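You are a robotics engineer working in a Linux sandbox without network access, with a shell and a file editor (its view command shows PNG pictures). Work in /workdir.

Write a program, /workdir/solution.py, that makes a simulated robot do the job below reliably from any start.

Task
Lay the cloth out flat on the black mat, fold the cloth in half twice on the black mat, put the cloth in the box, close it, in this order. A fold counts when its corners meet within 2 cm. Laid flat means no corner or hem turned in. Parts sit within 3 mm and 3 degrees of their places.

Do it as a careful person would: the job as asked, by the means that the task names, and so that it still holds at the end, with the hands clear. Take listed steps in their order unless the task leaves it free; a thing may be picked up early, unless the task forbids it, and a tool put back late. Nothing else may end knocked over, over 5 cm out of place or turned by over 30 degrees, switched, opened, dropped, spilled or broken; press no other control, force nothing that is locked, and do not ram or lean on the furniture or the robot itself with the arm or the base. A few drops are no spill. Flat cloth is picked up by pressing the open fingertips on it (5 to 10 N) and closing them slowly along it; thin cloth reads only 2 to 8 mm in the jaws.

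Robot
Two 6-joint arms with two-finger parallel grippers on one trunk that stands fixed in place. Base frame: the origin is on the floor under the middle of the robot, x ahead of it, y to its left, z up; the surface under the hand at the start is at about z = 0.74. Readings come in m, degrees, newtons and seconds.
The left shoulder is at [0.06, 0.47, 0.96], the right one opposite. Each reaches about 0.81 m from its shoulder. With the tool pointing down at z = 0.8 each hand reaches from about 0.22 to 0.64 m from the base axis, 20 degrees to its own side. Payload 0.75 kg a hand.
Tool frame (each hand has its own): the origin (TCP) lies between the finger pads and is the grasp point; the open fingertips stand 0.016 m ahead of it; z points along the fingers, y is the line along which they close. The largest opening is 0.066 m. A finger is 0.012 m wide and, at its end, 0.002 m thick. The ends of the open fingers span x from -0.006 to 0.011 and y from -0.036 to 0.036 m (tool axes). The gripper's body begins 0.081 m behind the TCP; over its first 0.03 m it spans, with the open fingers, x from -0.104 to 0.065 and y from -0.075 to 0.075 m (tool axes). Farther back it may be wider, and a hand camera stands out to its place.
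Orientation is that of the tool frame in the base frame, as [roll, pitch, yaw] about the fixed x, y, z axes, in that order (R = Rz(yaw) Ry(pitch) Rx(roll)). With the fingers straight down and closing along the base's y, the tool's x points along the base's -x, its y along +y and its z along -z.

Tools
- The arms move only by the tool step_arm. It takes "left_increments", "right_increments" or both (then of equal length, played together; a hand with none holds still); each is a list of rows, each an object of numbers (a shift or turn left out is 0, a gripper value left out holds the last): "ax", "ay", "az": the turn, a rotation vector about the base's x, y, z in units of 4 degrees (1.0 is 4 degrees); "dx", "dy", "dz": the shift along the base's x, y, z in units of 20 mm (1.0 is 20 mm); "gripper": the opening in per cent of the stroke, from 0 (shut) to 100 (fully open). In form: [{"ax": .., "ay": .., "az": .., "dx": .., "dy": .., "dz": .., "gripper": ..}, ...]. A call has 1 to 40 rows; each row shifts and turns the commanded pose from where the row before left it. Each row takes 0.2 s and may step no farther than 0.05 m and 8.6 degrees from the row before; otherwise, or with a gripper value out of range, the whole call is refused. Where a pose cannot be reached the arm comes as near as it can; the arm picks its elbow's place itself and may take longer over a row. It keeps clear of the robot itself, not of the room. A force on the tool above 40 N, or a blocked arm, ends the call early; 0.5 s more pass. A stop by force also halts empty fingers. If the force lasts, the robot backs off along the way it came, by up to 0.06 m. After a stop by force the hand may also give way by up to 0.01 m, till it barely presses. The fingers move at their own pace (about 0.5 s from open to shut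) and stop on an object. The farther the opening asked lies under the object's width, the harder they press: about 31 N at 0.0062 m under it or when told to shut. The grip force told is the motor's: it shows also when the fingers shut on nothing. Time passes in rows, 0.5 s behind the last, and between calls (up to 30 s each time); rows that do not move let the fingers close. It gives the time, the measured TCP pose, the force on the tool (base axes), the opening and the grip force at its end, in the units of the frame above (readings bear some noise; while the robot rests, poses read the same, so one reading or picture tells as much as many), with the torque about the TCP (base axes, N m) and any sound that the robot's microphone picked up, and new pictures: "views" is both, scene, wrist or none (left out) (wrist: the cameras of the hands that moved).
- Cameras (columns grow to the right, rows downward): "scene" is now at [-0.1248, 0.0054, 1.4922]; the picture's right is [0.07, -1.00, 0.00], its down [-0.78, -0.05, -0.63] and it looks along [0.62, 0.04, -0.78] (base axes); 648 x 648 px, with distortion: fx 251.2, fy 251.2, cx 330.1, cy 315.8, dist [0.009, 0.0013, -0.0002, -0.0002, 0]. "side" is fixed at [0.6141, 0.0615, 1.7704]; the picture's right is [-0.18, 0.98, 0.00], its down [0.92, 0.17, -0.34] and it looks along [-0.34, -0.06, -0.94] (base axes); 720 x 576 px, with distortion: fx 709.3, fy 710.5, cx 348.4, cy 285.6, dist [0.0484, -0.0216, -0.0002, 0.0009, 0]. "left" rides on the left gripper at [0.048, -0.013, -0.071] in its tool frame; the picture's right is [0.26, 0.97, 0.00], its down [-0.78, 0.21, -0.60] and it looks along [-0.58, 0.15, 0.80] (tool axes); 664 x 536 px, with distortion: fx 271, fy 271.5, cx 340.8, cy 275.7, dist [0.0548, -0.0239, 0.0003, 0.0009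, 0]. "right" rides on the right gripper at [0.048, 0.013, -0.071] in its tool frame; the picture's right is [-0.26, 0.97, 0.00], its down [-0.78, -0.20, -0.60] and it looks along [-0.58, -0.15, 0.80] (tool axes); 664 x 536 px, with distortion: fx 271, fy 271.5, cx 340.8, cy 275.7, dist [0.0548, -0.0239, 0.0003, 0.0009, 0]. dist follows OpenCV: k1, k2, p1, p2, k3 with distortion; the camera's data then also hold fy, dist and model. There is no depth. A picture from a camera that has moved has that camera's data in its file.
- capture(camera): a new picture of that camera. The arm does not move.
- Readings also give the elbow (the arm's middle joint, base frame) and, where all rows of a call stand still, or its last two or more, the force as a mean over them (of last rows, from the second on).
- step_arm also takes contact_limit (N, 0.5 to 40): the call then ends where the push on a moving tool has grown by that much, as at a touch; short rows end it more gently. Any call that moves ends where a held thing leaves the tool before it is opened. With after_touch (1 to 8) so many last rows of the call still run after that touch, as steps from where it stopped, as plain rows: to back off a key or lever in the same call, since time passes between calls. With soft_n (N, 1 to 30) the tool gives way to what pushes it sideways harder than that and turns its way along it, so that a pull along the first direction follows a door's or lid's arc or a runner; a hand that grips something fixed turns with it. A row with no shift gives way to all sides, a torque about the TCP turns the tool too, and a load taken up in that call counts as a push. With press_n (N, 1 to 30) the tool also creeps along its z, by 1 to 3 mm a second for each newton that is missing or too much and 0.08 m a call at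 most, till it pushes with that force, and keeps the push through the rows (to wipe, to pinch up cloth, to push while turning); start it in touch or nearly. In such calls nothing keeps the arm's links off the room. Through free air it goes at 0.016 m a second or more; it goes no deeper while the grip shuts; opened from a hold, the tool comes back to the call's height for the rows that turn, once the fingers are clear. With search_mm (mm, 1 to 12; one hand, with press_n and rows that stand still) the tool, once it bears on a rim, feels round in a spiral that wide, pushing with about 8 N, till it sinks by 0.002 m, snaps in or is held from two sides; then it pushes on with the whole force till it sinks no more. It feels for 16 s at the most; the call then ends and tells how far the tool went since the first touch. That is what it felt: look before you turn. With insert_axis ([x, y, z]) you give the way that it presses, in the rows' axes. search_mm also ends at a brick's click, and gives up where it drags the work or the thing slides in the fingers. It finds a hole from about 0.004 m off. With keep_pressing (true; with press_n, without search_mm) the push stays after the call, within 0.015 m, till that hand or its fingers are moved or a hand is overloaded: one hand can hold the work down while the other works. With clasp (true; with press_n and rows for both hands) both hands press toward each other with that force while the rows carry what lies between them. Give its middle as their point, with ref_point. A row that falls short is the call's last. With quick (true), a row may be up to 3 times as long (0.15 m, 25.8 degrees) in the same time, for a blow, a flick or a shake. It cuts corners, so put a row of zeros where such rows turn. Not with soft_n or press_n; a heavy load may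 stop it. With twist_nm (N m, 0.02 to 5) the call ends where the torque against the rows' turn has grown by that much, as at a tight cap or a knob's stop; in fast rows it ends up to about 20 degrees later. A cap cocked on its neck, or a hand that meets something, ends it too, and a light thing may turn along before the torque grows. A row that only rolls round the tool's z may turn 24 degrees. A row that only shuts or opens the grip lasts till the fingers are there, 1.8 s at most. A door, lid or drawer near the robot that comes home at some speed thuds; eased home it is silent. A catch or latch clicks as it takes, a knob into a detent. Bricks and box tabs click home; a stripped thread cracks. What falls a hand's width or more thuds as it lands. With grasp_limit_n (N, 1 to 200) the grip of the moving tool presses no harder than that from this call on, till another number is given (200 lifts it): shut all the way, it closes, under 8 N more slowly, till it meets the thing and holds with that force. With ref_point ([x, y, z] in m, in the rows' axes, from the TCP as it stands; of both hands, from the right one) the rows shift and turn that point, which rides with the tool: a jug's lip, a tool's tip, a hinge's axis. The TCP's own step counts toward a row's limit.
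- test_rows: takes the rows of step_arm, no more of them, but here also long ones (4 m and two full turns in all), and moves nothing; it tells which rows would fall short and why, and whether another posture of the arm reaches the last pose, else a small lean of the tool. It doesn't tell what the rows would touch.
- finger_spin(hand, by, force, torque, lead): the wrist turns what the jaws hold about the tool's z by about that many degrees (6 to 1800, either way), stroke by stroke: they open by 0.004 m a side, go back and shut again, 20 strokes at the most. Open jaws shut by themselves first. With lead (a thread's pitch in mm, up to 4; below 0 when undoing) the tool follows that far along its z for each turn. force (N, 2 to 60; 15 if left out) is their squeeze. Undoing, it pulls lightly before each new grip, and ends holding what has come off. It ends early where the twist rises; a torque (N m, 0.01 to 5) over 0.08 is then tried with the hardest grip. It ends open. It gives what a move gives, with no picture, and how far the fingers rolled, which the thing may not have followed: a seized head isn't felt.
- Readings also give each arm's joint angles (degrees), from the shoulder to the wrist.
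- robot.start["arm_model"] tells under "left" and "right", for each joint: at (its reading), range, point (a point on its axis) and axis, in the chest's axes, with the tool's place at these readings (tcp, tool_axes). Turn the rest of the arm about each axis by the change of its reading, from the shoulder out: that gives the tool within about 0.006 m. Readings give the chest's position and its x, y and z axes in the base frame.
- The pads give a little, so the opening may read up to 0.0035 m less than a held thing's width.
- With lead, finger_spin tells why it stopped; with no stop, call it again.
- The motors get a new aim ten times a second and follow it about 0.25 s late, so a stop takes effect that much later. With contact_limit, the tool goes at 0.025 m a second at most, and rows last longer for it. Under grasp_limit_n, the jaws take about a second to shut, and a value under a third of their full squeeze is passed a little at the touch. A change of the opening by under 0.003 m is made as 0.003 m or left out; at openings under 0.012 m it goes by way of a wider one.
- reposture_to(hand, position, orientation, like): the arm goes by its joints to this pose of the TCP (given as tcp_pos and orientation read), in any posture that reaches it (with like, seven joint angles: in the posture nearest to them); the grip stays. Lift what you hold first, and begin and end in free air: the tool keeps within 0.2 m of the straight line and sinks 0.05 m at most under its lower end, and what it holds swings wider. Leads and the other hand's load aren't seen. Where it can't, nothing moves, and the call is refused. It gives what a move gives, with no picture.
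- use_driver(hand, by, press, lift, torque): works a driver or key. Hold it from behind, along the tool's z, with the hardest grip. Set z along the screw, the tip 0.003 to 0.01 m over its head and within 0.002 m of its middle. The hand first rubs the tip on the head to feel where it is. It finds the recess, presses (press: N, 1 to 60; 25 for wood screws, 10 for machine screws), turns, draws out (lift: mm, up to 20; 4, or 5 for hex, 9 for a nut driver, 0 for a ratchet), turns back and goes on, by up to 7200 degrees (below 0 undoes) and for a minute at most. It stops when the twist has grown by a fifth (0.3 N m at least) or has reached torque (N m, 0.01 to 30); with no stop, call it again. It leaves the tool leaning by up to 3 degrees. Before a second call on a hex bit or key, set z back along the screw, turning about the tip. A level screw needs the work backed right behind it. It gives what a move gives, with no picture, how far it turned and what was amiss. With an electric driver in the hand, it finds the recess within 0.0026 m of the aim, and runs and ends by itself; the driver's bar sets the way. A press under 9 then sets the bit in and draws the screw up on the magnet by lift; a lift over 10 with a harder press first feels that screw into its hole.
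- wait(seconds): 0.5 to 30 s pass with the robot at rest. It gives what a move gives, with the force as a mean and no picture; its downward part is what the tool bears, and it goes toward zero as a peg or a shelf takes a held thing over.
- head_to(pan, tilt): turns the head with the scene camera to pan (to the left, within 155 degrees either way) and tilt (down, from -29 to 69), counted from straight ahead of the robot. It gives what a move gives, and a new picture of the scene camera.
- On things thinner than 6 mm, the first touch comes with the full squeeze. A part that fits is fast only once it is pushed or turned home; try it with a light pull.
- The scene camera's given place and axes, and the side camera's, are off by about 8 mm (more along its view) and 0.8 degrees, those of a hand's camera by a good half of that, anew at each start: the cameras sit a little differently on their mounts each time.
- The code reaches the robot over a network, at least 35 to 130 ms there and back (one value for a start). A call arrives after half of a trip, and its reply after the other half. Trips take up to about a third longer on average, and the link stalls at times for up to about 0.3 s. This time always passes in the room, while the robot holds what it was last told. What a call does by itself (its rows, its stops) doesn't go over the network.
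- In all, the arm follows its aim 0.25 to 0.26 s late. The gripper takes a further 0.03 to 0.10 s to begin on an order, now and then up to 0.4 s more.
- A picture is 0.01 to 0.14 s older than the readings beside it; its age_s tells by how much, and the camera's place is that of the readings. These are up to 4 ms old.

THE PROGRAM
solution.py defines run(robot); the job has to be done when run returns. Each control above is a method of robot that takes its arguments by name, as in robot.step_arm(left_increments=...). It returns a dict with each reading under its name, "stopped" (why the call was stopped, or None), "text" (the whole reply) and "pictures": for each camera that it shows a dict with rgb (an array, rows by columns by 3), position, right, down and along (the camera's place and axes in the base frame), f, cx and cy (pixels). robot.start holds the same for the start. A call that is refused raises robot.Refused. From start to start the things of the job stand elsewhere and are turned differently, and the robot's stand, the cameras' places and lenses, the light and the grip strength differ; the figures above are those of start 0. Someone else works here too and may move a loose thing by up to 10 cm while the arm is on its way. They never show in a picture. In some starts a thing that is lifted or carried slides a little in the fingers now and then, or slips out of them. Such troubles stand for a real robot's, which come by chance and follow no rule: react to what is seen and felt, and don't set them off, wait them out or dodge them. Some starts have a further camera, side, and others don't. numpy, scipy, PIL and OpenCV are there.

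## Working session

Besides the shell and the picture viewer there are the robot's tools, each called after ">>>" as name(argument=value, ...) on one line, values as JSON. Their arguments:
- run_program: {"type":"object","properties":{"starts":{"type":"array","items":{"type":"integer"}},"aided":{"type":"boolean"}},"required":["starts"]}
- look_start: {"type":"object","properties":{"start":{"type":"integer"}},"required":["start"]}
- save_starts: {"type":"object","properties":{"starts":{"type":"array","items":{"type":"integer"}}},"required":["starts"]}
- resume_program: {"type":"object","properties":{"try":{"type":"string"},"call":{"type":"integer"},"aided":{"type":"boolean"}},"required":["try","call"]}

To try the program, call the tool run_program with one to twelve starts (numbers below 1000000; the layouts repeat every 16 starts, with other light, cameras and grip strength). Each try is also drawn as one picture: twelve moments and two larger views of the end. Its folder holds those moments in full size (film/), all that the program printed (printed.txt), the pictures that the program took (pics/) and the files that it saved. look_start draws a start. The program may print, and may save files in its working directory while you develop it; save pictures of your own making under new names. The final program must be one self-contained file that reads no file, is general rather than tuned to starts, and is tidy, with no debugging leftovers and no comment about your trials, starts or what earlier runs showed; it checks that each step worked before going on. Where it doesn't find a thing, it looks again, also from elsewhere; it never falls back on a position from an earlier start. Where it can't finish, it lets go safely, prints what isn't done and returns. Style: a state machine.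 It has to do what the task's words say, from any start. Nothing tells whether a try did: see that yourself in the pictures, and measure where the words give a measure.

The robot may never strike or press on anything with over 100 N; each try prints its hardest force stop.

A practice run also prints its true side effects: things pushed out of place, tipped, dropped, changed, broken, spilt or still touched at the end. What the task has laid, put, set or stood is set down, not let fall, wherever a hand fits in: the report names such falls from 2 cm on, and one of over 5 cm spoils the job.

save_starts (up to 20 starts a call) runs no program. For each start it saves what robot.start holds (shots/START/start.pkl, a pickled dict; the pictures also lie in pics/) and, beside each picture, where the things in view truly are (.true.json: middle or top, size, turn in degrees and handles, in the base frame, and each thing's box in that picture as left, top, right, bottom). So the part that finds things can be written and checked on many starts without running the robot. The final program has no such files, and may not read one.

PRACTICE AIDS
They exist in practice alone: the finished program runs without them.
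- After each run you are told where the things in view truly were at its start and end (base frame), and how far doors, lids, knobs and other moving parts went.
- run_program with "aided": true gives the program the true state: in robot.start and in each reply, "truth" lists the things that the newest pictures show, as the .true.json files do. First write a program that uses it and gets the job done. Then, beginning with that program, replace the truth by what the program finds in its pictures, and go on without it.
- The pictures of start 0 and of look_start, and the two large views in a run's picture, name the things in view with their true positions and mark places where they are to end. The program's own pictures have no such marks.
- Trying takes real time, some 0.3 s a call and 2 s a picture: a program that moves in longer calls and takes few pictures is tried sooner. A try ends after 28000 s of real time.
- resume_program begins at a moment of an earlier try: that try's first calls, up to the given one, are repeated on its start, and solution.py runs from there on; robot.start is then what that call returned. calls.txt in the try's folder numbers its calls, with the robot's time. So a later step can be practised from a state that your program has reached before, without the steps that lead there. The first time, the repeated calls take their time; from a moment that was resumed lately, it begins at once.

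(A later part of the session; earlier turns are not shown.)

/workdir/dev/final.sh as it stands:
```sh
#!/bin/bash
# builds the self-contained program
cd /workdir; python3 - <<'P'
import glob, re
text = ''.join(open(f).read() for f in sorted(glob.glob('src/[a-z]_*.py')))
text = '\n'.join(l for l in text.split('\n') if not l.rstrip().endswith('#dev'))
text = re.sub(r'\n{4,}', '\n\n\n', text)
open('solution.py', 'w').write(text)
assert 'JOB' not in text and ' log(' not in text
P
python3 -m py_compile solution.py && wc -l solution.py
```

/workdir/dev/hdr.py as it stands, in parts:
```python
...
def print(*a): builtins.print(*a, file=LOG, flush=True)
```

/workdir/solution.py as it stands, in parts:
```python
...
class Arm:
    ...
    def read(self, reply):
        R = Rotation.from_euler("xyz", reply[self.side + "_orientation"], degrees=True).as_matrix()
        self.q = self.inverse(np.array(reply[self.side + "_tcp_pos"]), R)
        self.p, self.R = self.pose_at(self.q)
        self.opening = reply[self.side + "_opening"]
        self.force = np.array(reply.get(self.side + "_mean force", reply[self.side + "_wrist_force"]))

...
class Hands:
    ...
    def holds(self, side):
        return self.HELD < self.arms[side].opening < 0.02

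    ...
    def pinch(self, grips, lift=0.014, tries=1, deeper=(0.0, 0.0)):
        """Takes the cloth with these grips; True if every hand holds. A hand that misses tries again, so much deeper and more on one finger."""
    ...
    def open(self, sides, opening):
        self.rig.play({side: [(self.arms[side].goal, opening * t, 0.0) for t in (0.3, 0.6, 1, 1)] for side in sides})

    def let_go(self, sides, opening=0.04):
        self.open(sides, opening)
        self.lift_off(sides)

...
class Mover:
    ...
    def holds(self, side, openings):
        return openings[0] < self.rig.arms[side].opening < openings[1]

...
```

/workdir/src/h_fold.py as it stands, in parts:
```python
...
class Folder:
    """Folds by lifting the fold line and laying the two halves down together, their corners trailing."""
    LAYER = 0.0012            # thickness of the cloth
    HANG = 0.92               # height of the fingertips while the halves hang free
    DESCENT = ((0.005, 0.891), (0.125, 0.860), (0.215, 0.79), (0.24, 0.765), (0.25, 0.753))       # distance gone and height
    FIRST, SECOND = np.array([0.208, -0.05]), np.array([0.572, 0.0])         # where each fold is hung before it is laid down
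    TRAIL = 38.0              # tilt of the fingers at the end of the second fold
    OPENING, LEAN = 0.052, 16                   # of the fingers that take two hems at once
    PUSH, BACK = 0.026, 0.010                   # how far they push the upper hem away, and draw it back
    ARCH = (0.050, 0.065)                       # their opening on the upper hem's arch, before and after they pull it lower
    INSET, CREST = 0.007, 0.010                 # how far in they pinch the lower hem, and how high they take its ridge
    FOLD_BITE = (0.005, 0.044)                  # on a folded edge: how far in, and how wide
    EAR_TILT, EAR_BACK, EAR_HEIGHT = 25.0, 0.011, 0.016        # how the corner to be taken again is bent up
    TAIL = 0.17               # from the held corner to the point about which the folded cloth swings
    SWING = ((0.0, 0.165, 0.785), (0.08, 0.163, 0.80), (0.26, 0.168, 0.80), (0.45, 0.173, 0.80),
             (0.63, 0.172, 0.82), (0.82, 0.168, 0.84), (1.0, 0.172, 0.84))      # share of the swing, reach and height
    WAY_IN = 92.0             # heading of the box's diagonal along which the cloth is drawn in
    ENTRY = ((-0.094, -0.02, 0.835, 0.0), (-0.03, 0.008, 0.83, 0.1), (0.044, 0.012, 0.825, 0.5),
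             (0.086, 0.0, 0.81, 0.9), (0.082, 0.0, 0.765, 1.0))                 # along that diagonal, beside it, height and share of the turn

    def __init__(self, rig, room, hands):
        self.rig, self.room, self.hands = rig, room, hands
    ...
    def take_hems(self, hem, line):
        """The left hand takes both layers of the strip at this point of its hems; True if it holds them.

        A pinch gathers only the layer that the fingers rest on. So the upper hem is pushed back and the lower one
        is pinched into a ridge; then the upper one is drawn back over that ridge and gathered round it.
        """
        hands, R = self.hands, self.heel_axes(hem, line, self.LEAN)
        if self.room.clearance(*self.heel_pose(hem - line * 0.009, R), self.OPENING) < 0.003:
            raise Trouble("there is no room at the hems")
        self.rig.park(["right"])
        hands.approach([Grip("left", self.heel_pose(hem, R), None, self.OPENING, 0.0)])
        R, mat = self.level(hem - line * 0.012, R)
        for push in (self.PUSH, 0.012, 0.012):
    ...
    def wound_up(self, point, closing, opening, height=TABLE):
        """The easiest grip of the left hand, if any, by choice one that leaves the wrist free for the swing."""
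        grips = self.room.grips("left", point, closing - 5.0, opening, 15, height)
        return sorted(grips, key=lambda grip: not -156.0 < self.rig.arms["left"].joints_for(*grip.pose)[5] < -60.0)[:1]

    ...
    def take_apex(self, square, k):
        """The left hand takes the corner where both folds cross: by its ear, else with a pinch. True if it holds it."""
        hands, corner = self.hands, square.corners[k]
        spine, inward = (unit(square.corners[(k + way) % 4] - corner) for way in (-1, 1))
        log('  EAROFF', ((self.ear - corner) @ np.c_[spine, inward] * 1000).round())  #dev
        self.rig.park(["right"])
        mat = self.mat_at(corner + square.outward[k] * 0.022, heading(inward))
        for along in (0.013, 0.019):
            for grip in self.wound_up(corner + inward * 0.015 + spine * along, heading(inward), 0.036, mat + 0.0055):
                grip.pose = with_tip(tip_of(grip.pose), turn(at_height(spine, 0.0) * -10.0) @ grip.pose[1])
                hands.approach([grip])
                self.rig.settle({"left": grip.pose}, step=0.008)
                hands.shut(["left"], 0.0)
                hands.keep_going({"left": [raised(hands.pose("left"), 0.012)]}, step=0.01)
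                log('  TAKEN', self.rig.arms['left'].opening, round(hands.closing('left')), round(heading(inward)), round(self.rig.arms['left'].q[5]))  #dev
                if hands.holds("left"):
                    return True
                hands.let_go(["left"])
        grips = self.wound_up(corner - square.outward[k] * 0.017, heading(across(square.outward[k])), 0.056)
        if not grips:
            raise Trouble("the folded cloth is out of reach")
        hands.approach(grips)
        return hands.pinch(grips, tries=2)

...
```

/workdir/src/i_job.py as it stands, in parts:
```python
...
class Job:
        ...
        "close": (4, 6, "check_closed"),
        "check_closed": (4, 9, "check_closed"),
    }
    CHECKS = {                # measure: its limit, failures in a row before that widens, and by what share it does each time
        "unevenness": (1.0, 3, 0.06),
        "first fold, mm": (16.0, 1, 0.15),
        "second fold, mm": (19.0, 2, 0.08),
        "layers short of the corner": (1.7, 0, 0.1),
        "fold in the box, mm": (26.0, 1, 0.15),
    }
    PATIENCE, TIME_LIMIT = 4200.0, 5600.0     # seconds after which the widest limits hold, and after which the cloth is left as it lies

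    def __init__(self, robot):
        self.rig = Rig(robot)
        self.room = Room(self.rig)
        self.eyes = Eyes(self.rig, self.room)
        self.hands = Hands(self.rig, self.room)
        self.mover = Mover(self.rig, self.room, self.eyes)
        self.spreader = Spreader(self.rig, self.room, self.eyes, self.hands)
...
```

View /workdir/view/m.png

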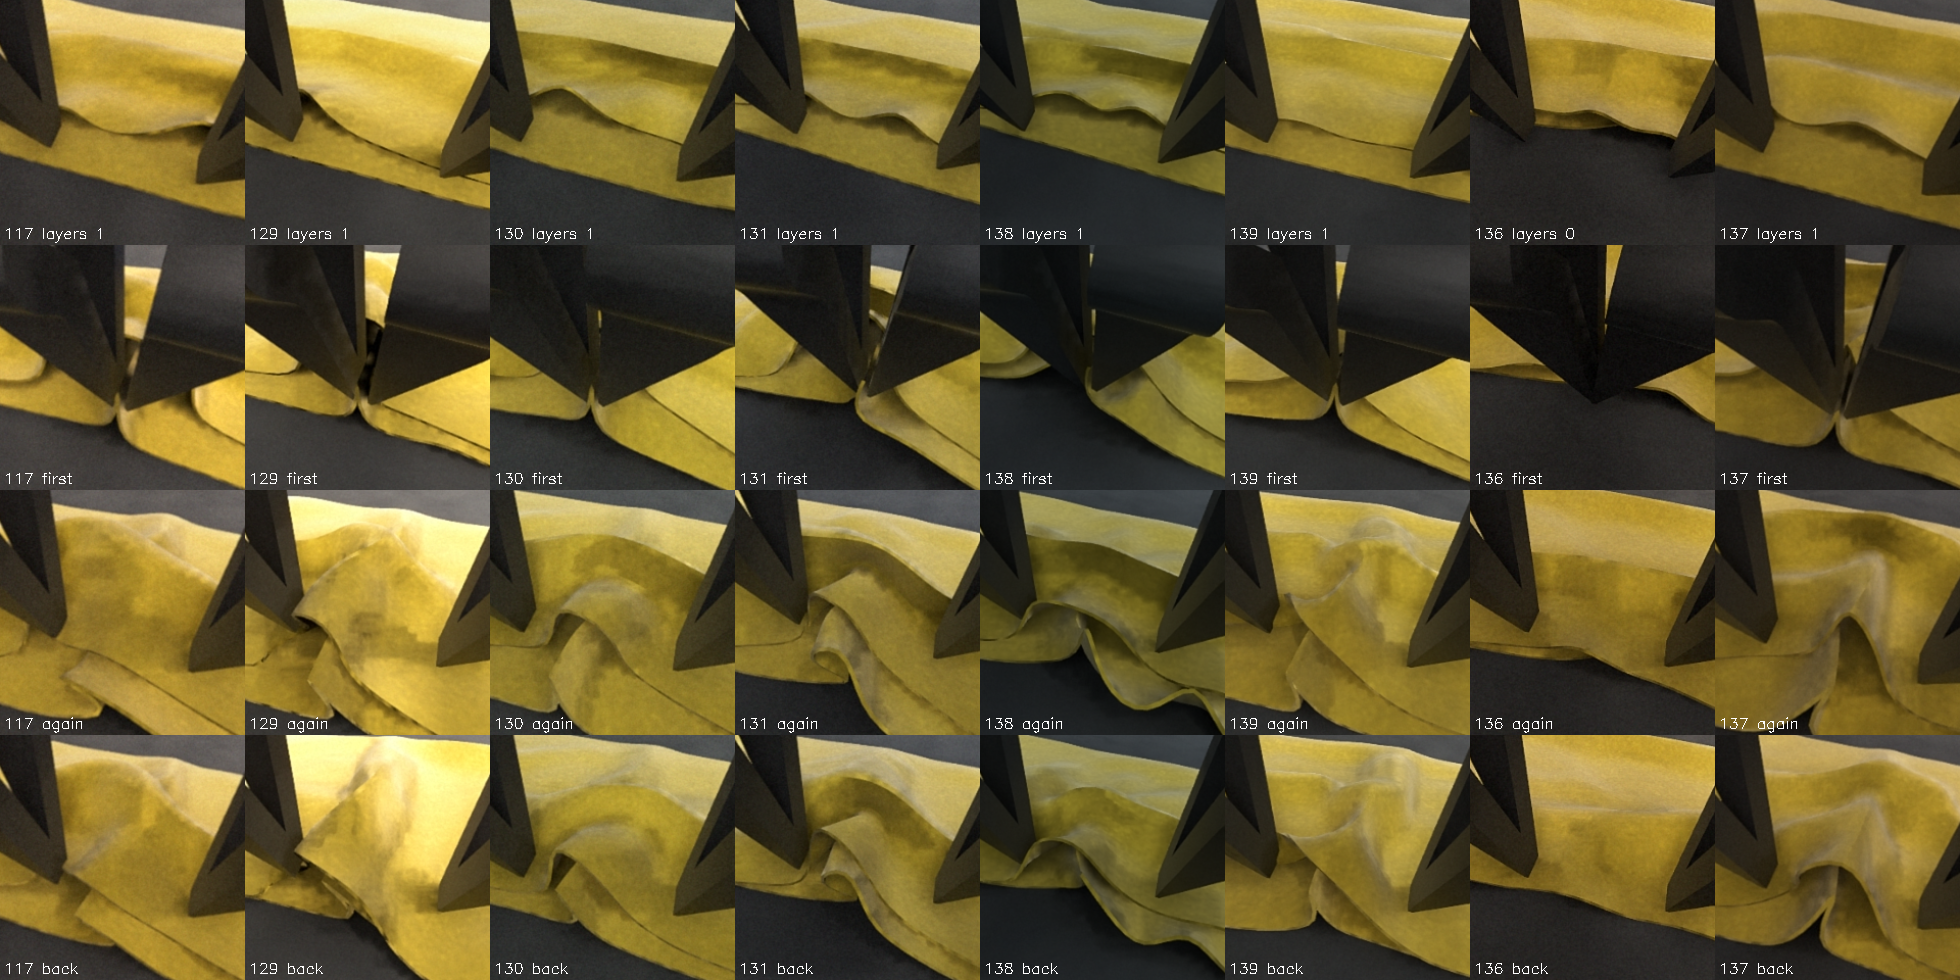

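```bash
cd /workdir; python3 - <<'P'
p='src/h_fold.py'; s=open(p).read()
s=s.replace("ARCH = (0.050, 0.065)","ARCH = (0.052, 0.065)")
s=s.replace('''    TAIL = 0.17 ''','''    EAR_GRIPS = ((0.013, 0.015, 0.0025), (0.019, 0.016, 0.0025), (0.016, 0.019, 0.0015))       # along and in from the fold, and least opening
    TAIL = 0.17 ''')
s=s.replace('''        for along in (0.013, 0.019):
            for grip in self.wound_up(corner + inward * 0.015 + spine * along,''','''        for along, inset, least in self.EAR_GRIPS:
            for grip in self.wound_up(corner + inward * inset + spine * along,''')
s=s.replace('''                if hands.holds("left"):
                    return True
                hands.let_go(["left"])''','''                if hands.holds("left") and self.rig.arms["left"].opening >= least:
                    return True
                hands.let_go(["left"])''')
s=s.replace('''by its ear, else with a pinch. True if it holds it."""''','''all layers of its ear, else a pinch. True if it holds it."""''')
s=s.replace('''is pinched into a ridge; then the upper one is drawn back over that ridge and gathered round it.''','''is pinched into a ridge; then the upper one is drawn back, pulled snug over that ridge and gathered round it.''')
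open(p,'w').write(s)
p='src/i_job.py'; s=open(p).read()
s=s.replace('"fold in the box, mm": (26.0, 1, 0.15)','"fold in the box, mm": (29.0, 1, 0.12)').replace("PATIENCE, TIME_LIMIT = 4200.0, 5600.0","PATIENCE, TIME_LIMIT = 3600.0, 4700.0")
open(p,'w').write(s)
P
for n in 3 12; do (OMP_NUM_THREADS=1 python3 dev/mock.py "[$n]" v 2>&1 | grep -E "margin|Trouble|OUT|TAKEN|^   t=|Error|Gave|closed\." | sort -u | cut -c1-90 | tr '\n' ' ' | sed "s/^/$n /"; echo ) & done; wait
cp -r src old/src_v15; dev/final.sh; python3 -m pyflakes solution.py 2>/dev/null; grep -nE "JOB|log\(|trace_call|corner_report|truth|open\(['\"]|pickle|#dev" solution.py | head; sed -n '/^class Eyes/,/^class Hands/p' solution.py | head -330
```

```text
3    t=797 box off 0 -3 {'clear': 3, 'spread': 7, 'iron': 3, 'fold_once': 2, 'check_strip':    797 s  The cloth lies folded in the box, and the box is closed.   OUT 0 [-0. -0. -1.] 43   TAKEN 0.003 169 -6 -150   TAKEN 0.003 175 0 -154 SAY The cloth lies folded in the box, and the box is closed. 
12    t=797 box off 0 3 {'clear': 3, 'spread': 7, 'iron': 3, 'fold_once': 2, 'check_strip': 2   797 s  The cloth lies folded in the box, and the box is closed.   OUT 0 [-0. -0. -1.] 41   TAKEN 0.003 173 -2 -152   TAKEN 0.003 175 0 -154 SAY The cloth lies folded in the box, and the box is closed. 
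2133 solution.py
617:            light = np.log(view.rgb.mean(2) + 4.0)
class Eyes:
    """Takes the cameras to where they see a thing, and keeps the room's places up to date."""
    HEAD = (0.0, 45.0)

    def __init__(self, rig, room):
        self.rig, self.room = rig, room
        self.excess = {}          # how much higher than expected box and lid seemed when they were last found

    def viewpoint(self, side, target, distance, roll=0.0, least=0, beyond=-1.0):
        """The most upright free pose that shows the target from at least `beyond` to the hand's own side."""
        arm = self.rig.arms[side]
        for lean in (*range(least, 70, 4), *range(least - 4, -30, -4)):
            pose = self.rig.viewpoint(side, target, distance, lean, roll)
            free = arm.margin(*pose) > 2.0 and norm((pose[0] - arm.shoulder)[:2]) > 0.2 and self.room.clearance(*pose) > 0.02
            if free and pose[0][1] * SIGN[side] > beyond:
                return pose
        return None

    def views_from(self, poses):
        poses = {side: pose for side, pose in poses.items() if pose}
        if poses:
            self.rig.swing(poses, rest=2)
        return [self.rig.look(side) for side in poses]

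    def turn_head(self, pan, tilt):
        self.rig.take(self.rig.robot.head_to(pan=pan, tilt=tilt))

    def lookouts(self):
        """Views of the whole table: from the head first, then from elsewhere."""
        self.rig.park(opening=0.0)
        yield self.rig.look("scene")
        for pan in (25.0, -25.0):
            self.turn_head(pan, self.HEAD[1] + 8.0)
            view = self.rig.look("scene")
            self.turn_head(*self.HEAD)
            yield view
        for y in (0.35, 0.12):
            yield from self.views_from({side: self.viewpoint(side, at_height((0.48, y * SIGN[side]), TABLE), 0.45, beyond=0.12) for side in SIDES})

    def search(self, kind, foot=TABLE):
        """Rough place of the lid or the box."""
        for view in self.lookouts():
            place = search_block(view, kind, foot)
            if place is not None:
                place, agreeing = fit_place([view], kind, place, (8, 4) if view.q is None else (30, 12, 5), foot)
                if agreeing:
                    return place
        raise Trouble("the %s is nowhere to be seen" % kind)

    def survey(self):
        """Finds box and lid, and calibrates arms and cameras on their outlines."""
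        rig = self.rig
        self.turn_head(*self.HEAD)
        for _ in range(3):
            places = {kind: self.search(kind) for kind in NEAREST_HAND}
            targets = {side: at_height(places[kind], TABLE + 0.02) for kind, side in NEAREST_HAND.items()}
            kinds = {side: kind for kind, side in NEAREST_HAND.items()}
            scene = rig.look("scene")
            sightings = [(kind, scene) for kind in places]
            for distance, lean, roll in ((0.42, 35, 0), (0.34, 20, 65), (0.30, -8, 40), (0.36, 5, -20), (0.33, 20, -70), (0.27, 10, 0)):
                poses = {side: self.viewpoint(side, targets[side], distance, roll * SIGN[side], lean) for side in SIDES}
                sightings += [(kinds[view.name], view) for view in self.views_from(poses)]
            for side in SIDES:
                rig.park()
                for distance, roll in ((0.36, 0), (0.32, 50), (0.32, -50)):
                    pose = self.viewpoint(side, targets[OTHER[side]], distance, roll)
                    sightings += [(kinds[OTHER[side]], view) for view in self.views_from({side: pose})]
            rig.park()
            places, agrees = calibrate(rig, sightings, places)
            own = [[agree for (kind, view), agree in zip(sightings, agrees) if view.name == side and kind == kinds[side]] for side in SIDES]
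            if all(agrees[:2]) and all(len(flags) >= 4 and sum(flags) >= len(flags) - 1 for flags in own):
                self.room.places = places
                return
        raise Trouble("the cameras do not agree on box and lid")

    def find(self, kind, side, foot=TABLE):
        """Place of the lid (with its handle's heading) or the box, as this hand's camera sees it."""
        place = self.room.places[kind]
        for attempt in range(6):
            if attempt in (2, 4):
                place = self.search(kind, foot)
            self.rig.park([OTHER[side]])
            views = []
            for distance, roll in ((0.33, 40.0), (0.30, -30.0)):
                views += self.views_from({side: self.viewpoint(side, at_height(place, foot + 0.02), distance, roll + 7.0 * attempt)})
            if not views:
                continue
            place, agreeing = fit_place(views, kind, place, (16, 7, 4), foot)
            if agreeing >= 38 * len(views):
                if kind == "lid":
                    place[2] = handle_heading(views, place, foot)
                self.room.places[kind] = place
                self.excess[kind] = fit_height(views, kind, place, foot)
                return place
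            guesses = [guess for guess in [place] + [search_block(view, kind, foot) for view in views] if guess is not None]
            place = max((fit_place(views, kind, guess, (40, 16, 7, 4), foot) for guess in guesses), key=lambda fit: fit[1])[0]
        raise Trouble("the %s cannot be made out" % kind)

    def watch(self, view):
        """Notices in a view of the head where box or lid have been moved."""
        for kind, place in self.room.places.items():
            if view.q is None and fit_place([view], kind, place, (4,))[1] < 25:
                found = search_block(view, kind)
                if found is not None:
                    found, agreeing = fit_place([view], kind, found, (8, 4))
                    self.room.places[kind] = found if agreeing >= 20 else place

    def glance(self):
        """Takes the hands out of the way and brings the places of box and lid up to date."""
        self.watch(next(self.lookouts()))

    def lid_on_box(self):
        """Whether the head sees the lid on top of the box, seated or not."""
        view, box = next(self.lookouts()), self.room.places["box"]
        place = search_block(view, "lid", TABLE + SEAT)
        if place is None or norm(place[:2] - box[:2]) > 0.09:
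            return False
        self.room.places["lid"] = fit_place([view], "lid", place, (8, 4), TABLE + SEAT)[0]
        return True

    def contents(self):
        """The spots (x, y) of the box's floor that cloth covers, how much cloth shows at or beyond its rim (square metres), and its outline."""
        box, cell = self.room.places["box"], 0.003
        self.rig.park(["right"])
        views = []
        for roll in (40.0, -40.0):
            views += self.views_from({"left": self.viewpoint("left", at_height(box, TABLE + 0.03), 0.42, roll)})
        if not views:
            raise Trouble("the box cannot be looked into")
        grid = np.mgrid[-0.2:0.2:cell, -0.2:0.2:cell].reshape(2, -1).T
        points, radius = box[:2] + grid @ rot_z(box[2])[:2, :2].T, np.abs(grid).max(1)

        def shown(z):
            samples = [sample(view, yellowness(view), np.c_[points, np.full(len(points), z)]) for view in views]
            return np.any([seen & (values > 0.05) for values, seen in samples], axis=0) & (points < Room.STORE).any(1)

        over_rim = cell ** 2 * (shown(TABLE + BOX_HEIGHT) & (radius > BOX_HALF - 0.007)).sum()
        return points[shown(TABLE + 0.008) & (radius < BOX_HALF)], over_rim, Outline(views, 0.006)

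    def cloth(self, height=0.002):
        """The cloth's outline, from two to four views of the hands' cameras."""
        for view in self.lookouts():
            rough = Outline([view], 0.01)
            if rough.area > 0.004:
                self.watch(view)
                break
        else:
            raise Trouble("the cloth is nowhere to be seen")
        low, high = rough.points.min(0), rough.points.max(0)
        middle, reach = (low + high) / 2, max(0.04, (high[0] - low[0]) / 2 - 0.07)
        views = []
        for ahead in (-reach - 0.02, reach - 0.02):
            poses = {}
            for side in SIDES:
                target = at_height(middle + [ahead, 0.03 * SIGN[side]], TABLE)
                roll = 0.8 * heading(target - self.rig.arms[side].shoulder)
                poses[side] = self.viewpoint(side, target, 0.42, roll, beyond=middle[1] * SIGN[side] + 0.11)
            views += self.views_from(poses)
        outline = Outline(views, height)
        if (outline.seen_at(rough.points)).mean() < 0.99:
            outline = Outline(views + [view], height)
        if outline.area < 0.003:
            raise Trouble("the cloth cannot be made out")
        return outline


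# ---------------------------------------------------------------- handling cloth

class Hands:
```

```bash
cd /workdir; wc -l solution.py; python3 -c "import ast;ast.parse(open('solution.py').read());print('ok')"; grep -n "truth\|open(\|imwrite\|pickle" solution.py | head
```

```text
2133 solution.py
ok
947:    def lies_open(self):
1357:    def open(self, sides, opening):
1361:        self.open(sides, opening)
1770:        hands.open(["left"], self.ARCH[0])
1880:        hands.open(["left"], 0.026)
2040:        if square.lies_open() and not ironed:
2043:        if square.lies_open() and self.passes("unevenness", square.unevenness()):
2045:        if square.lies_open() and square.blunt.max() > 0.013:
```

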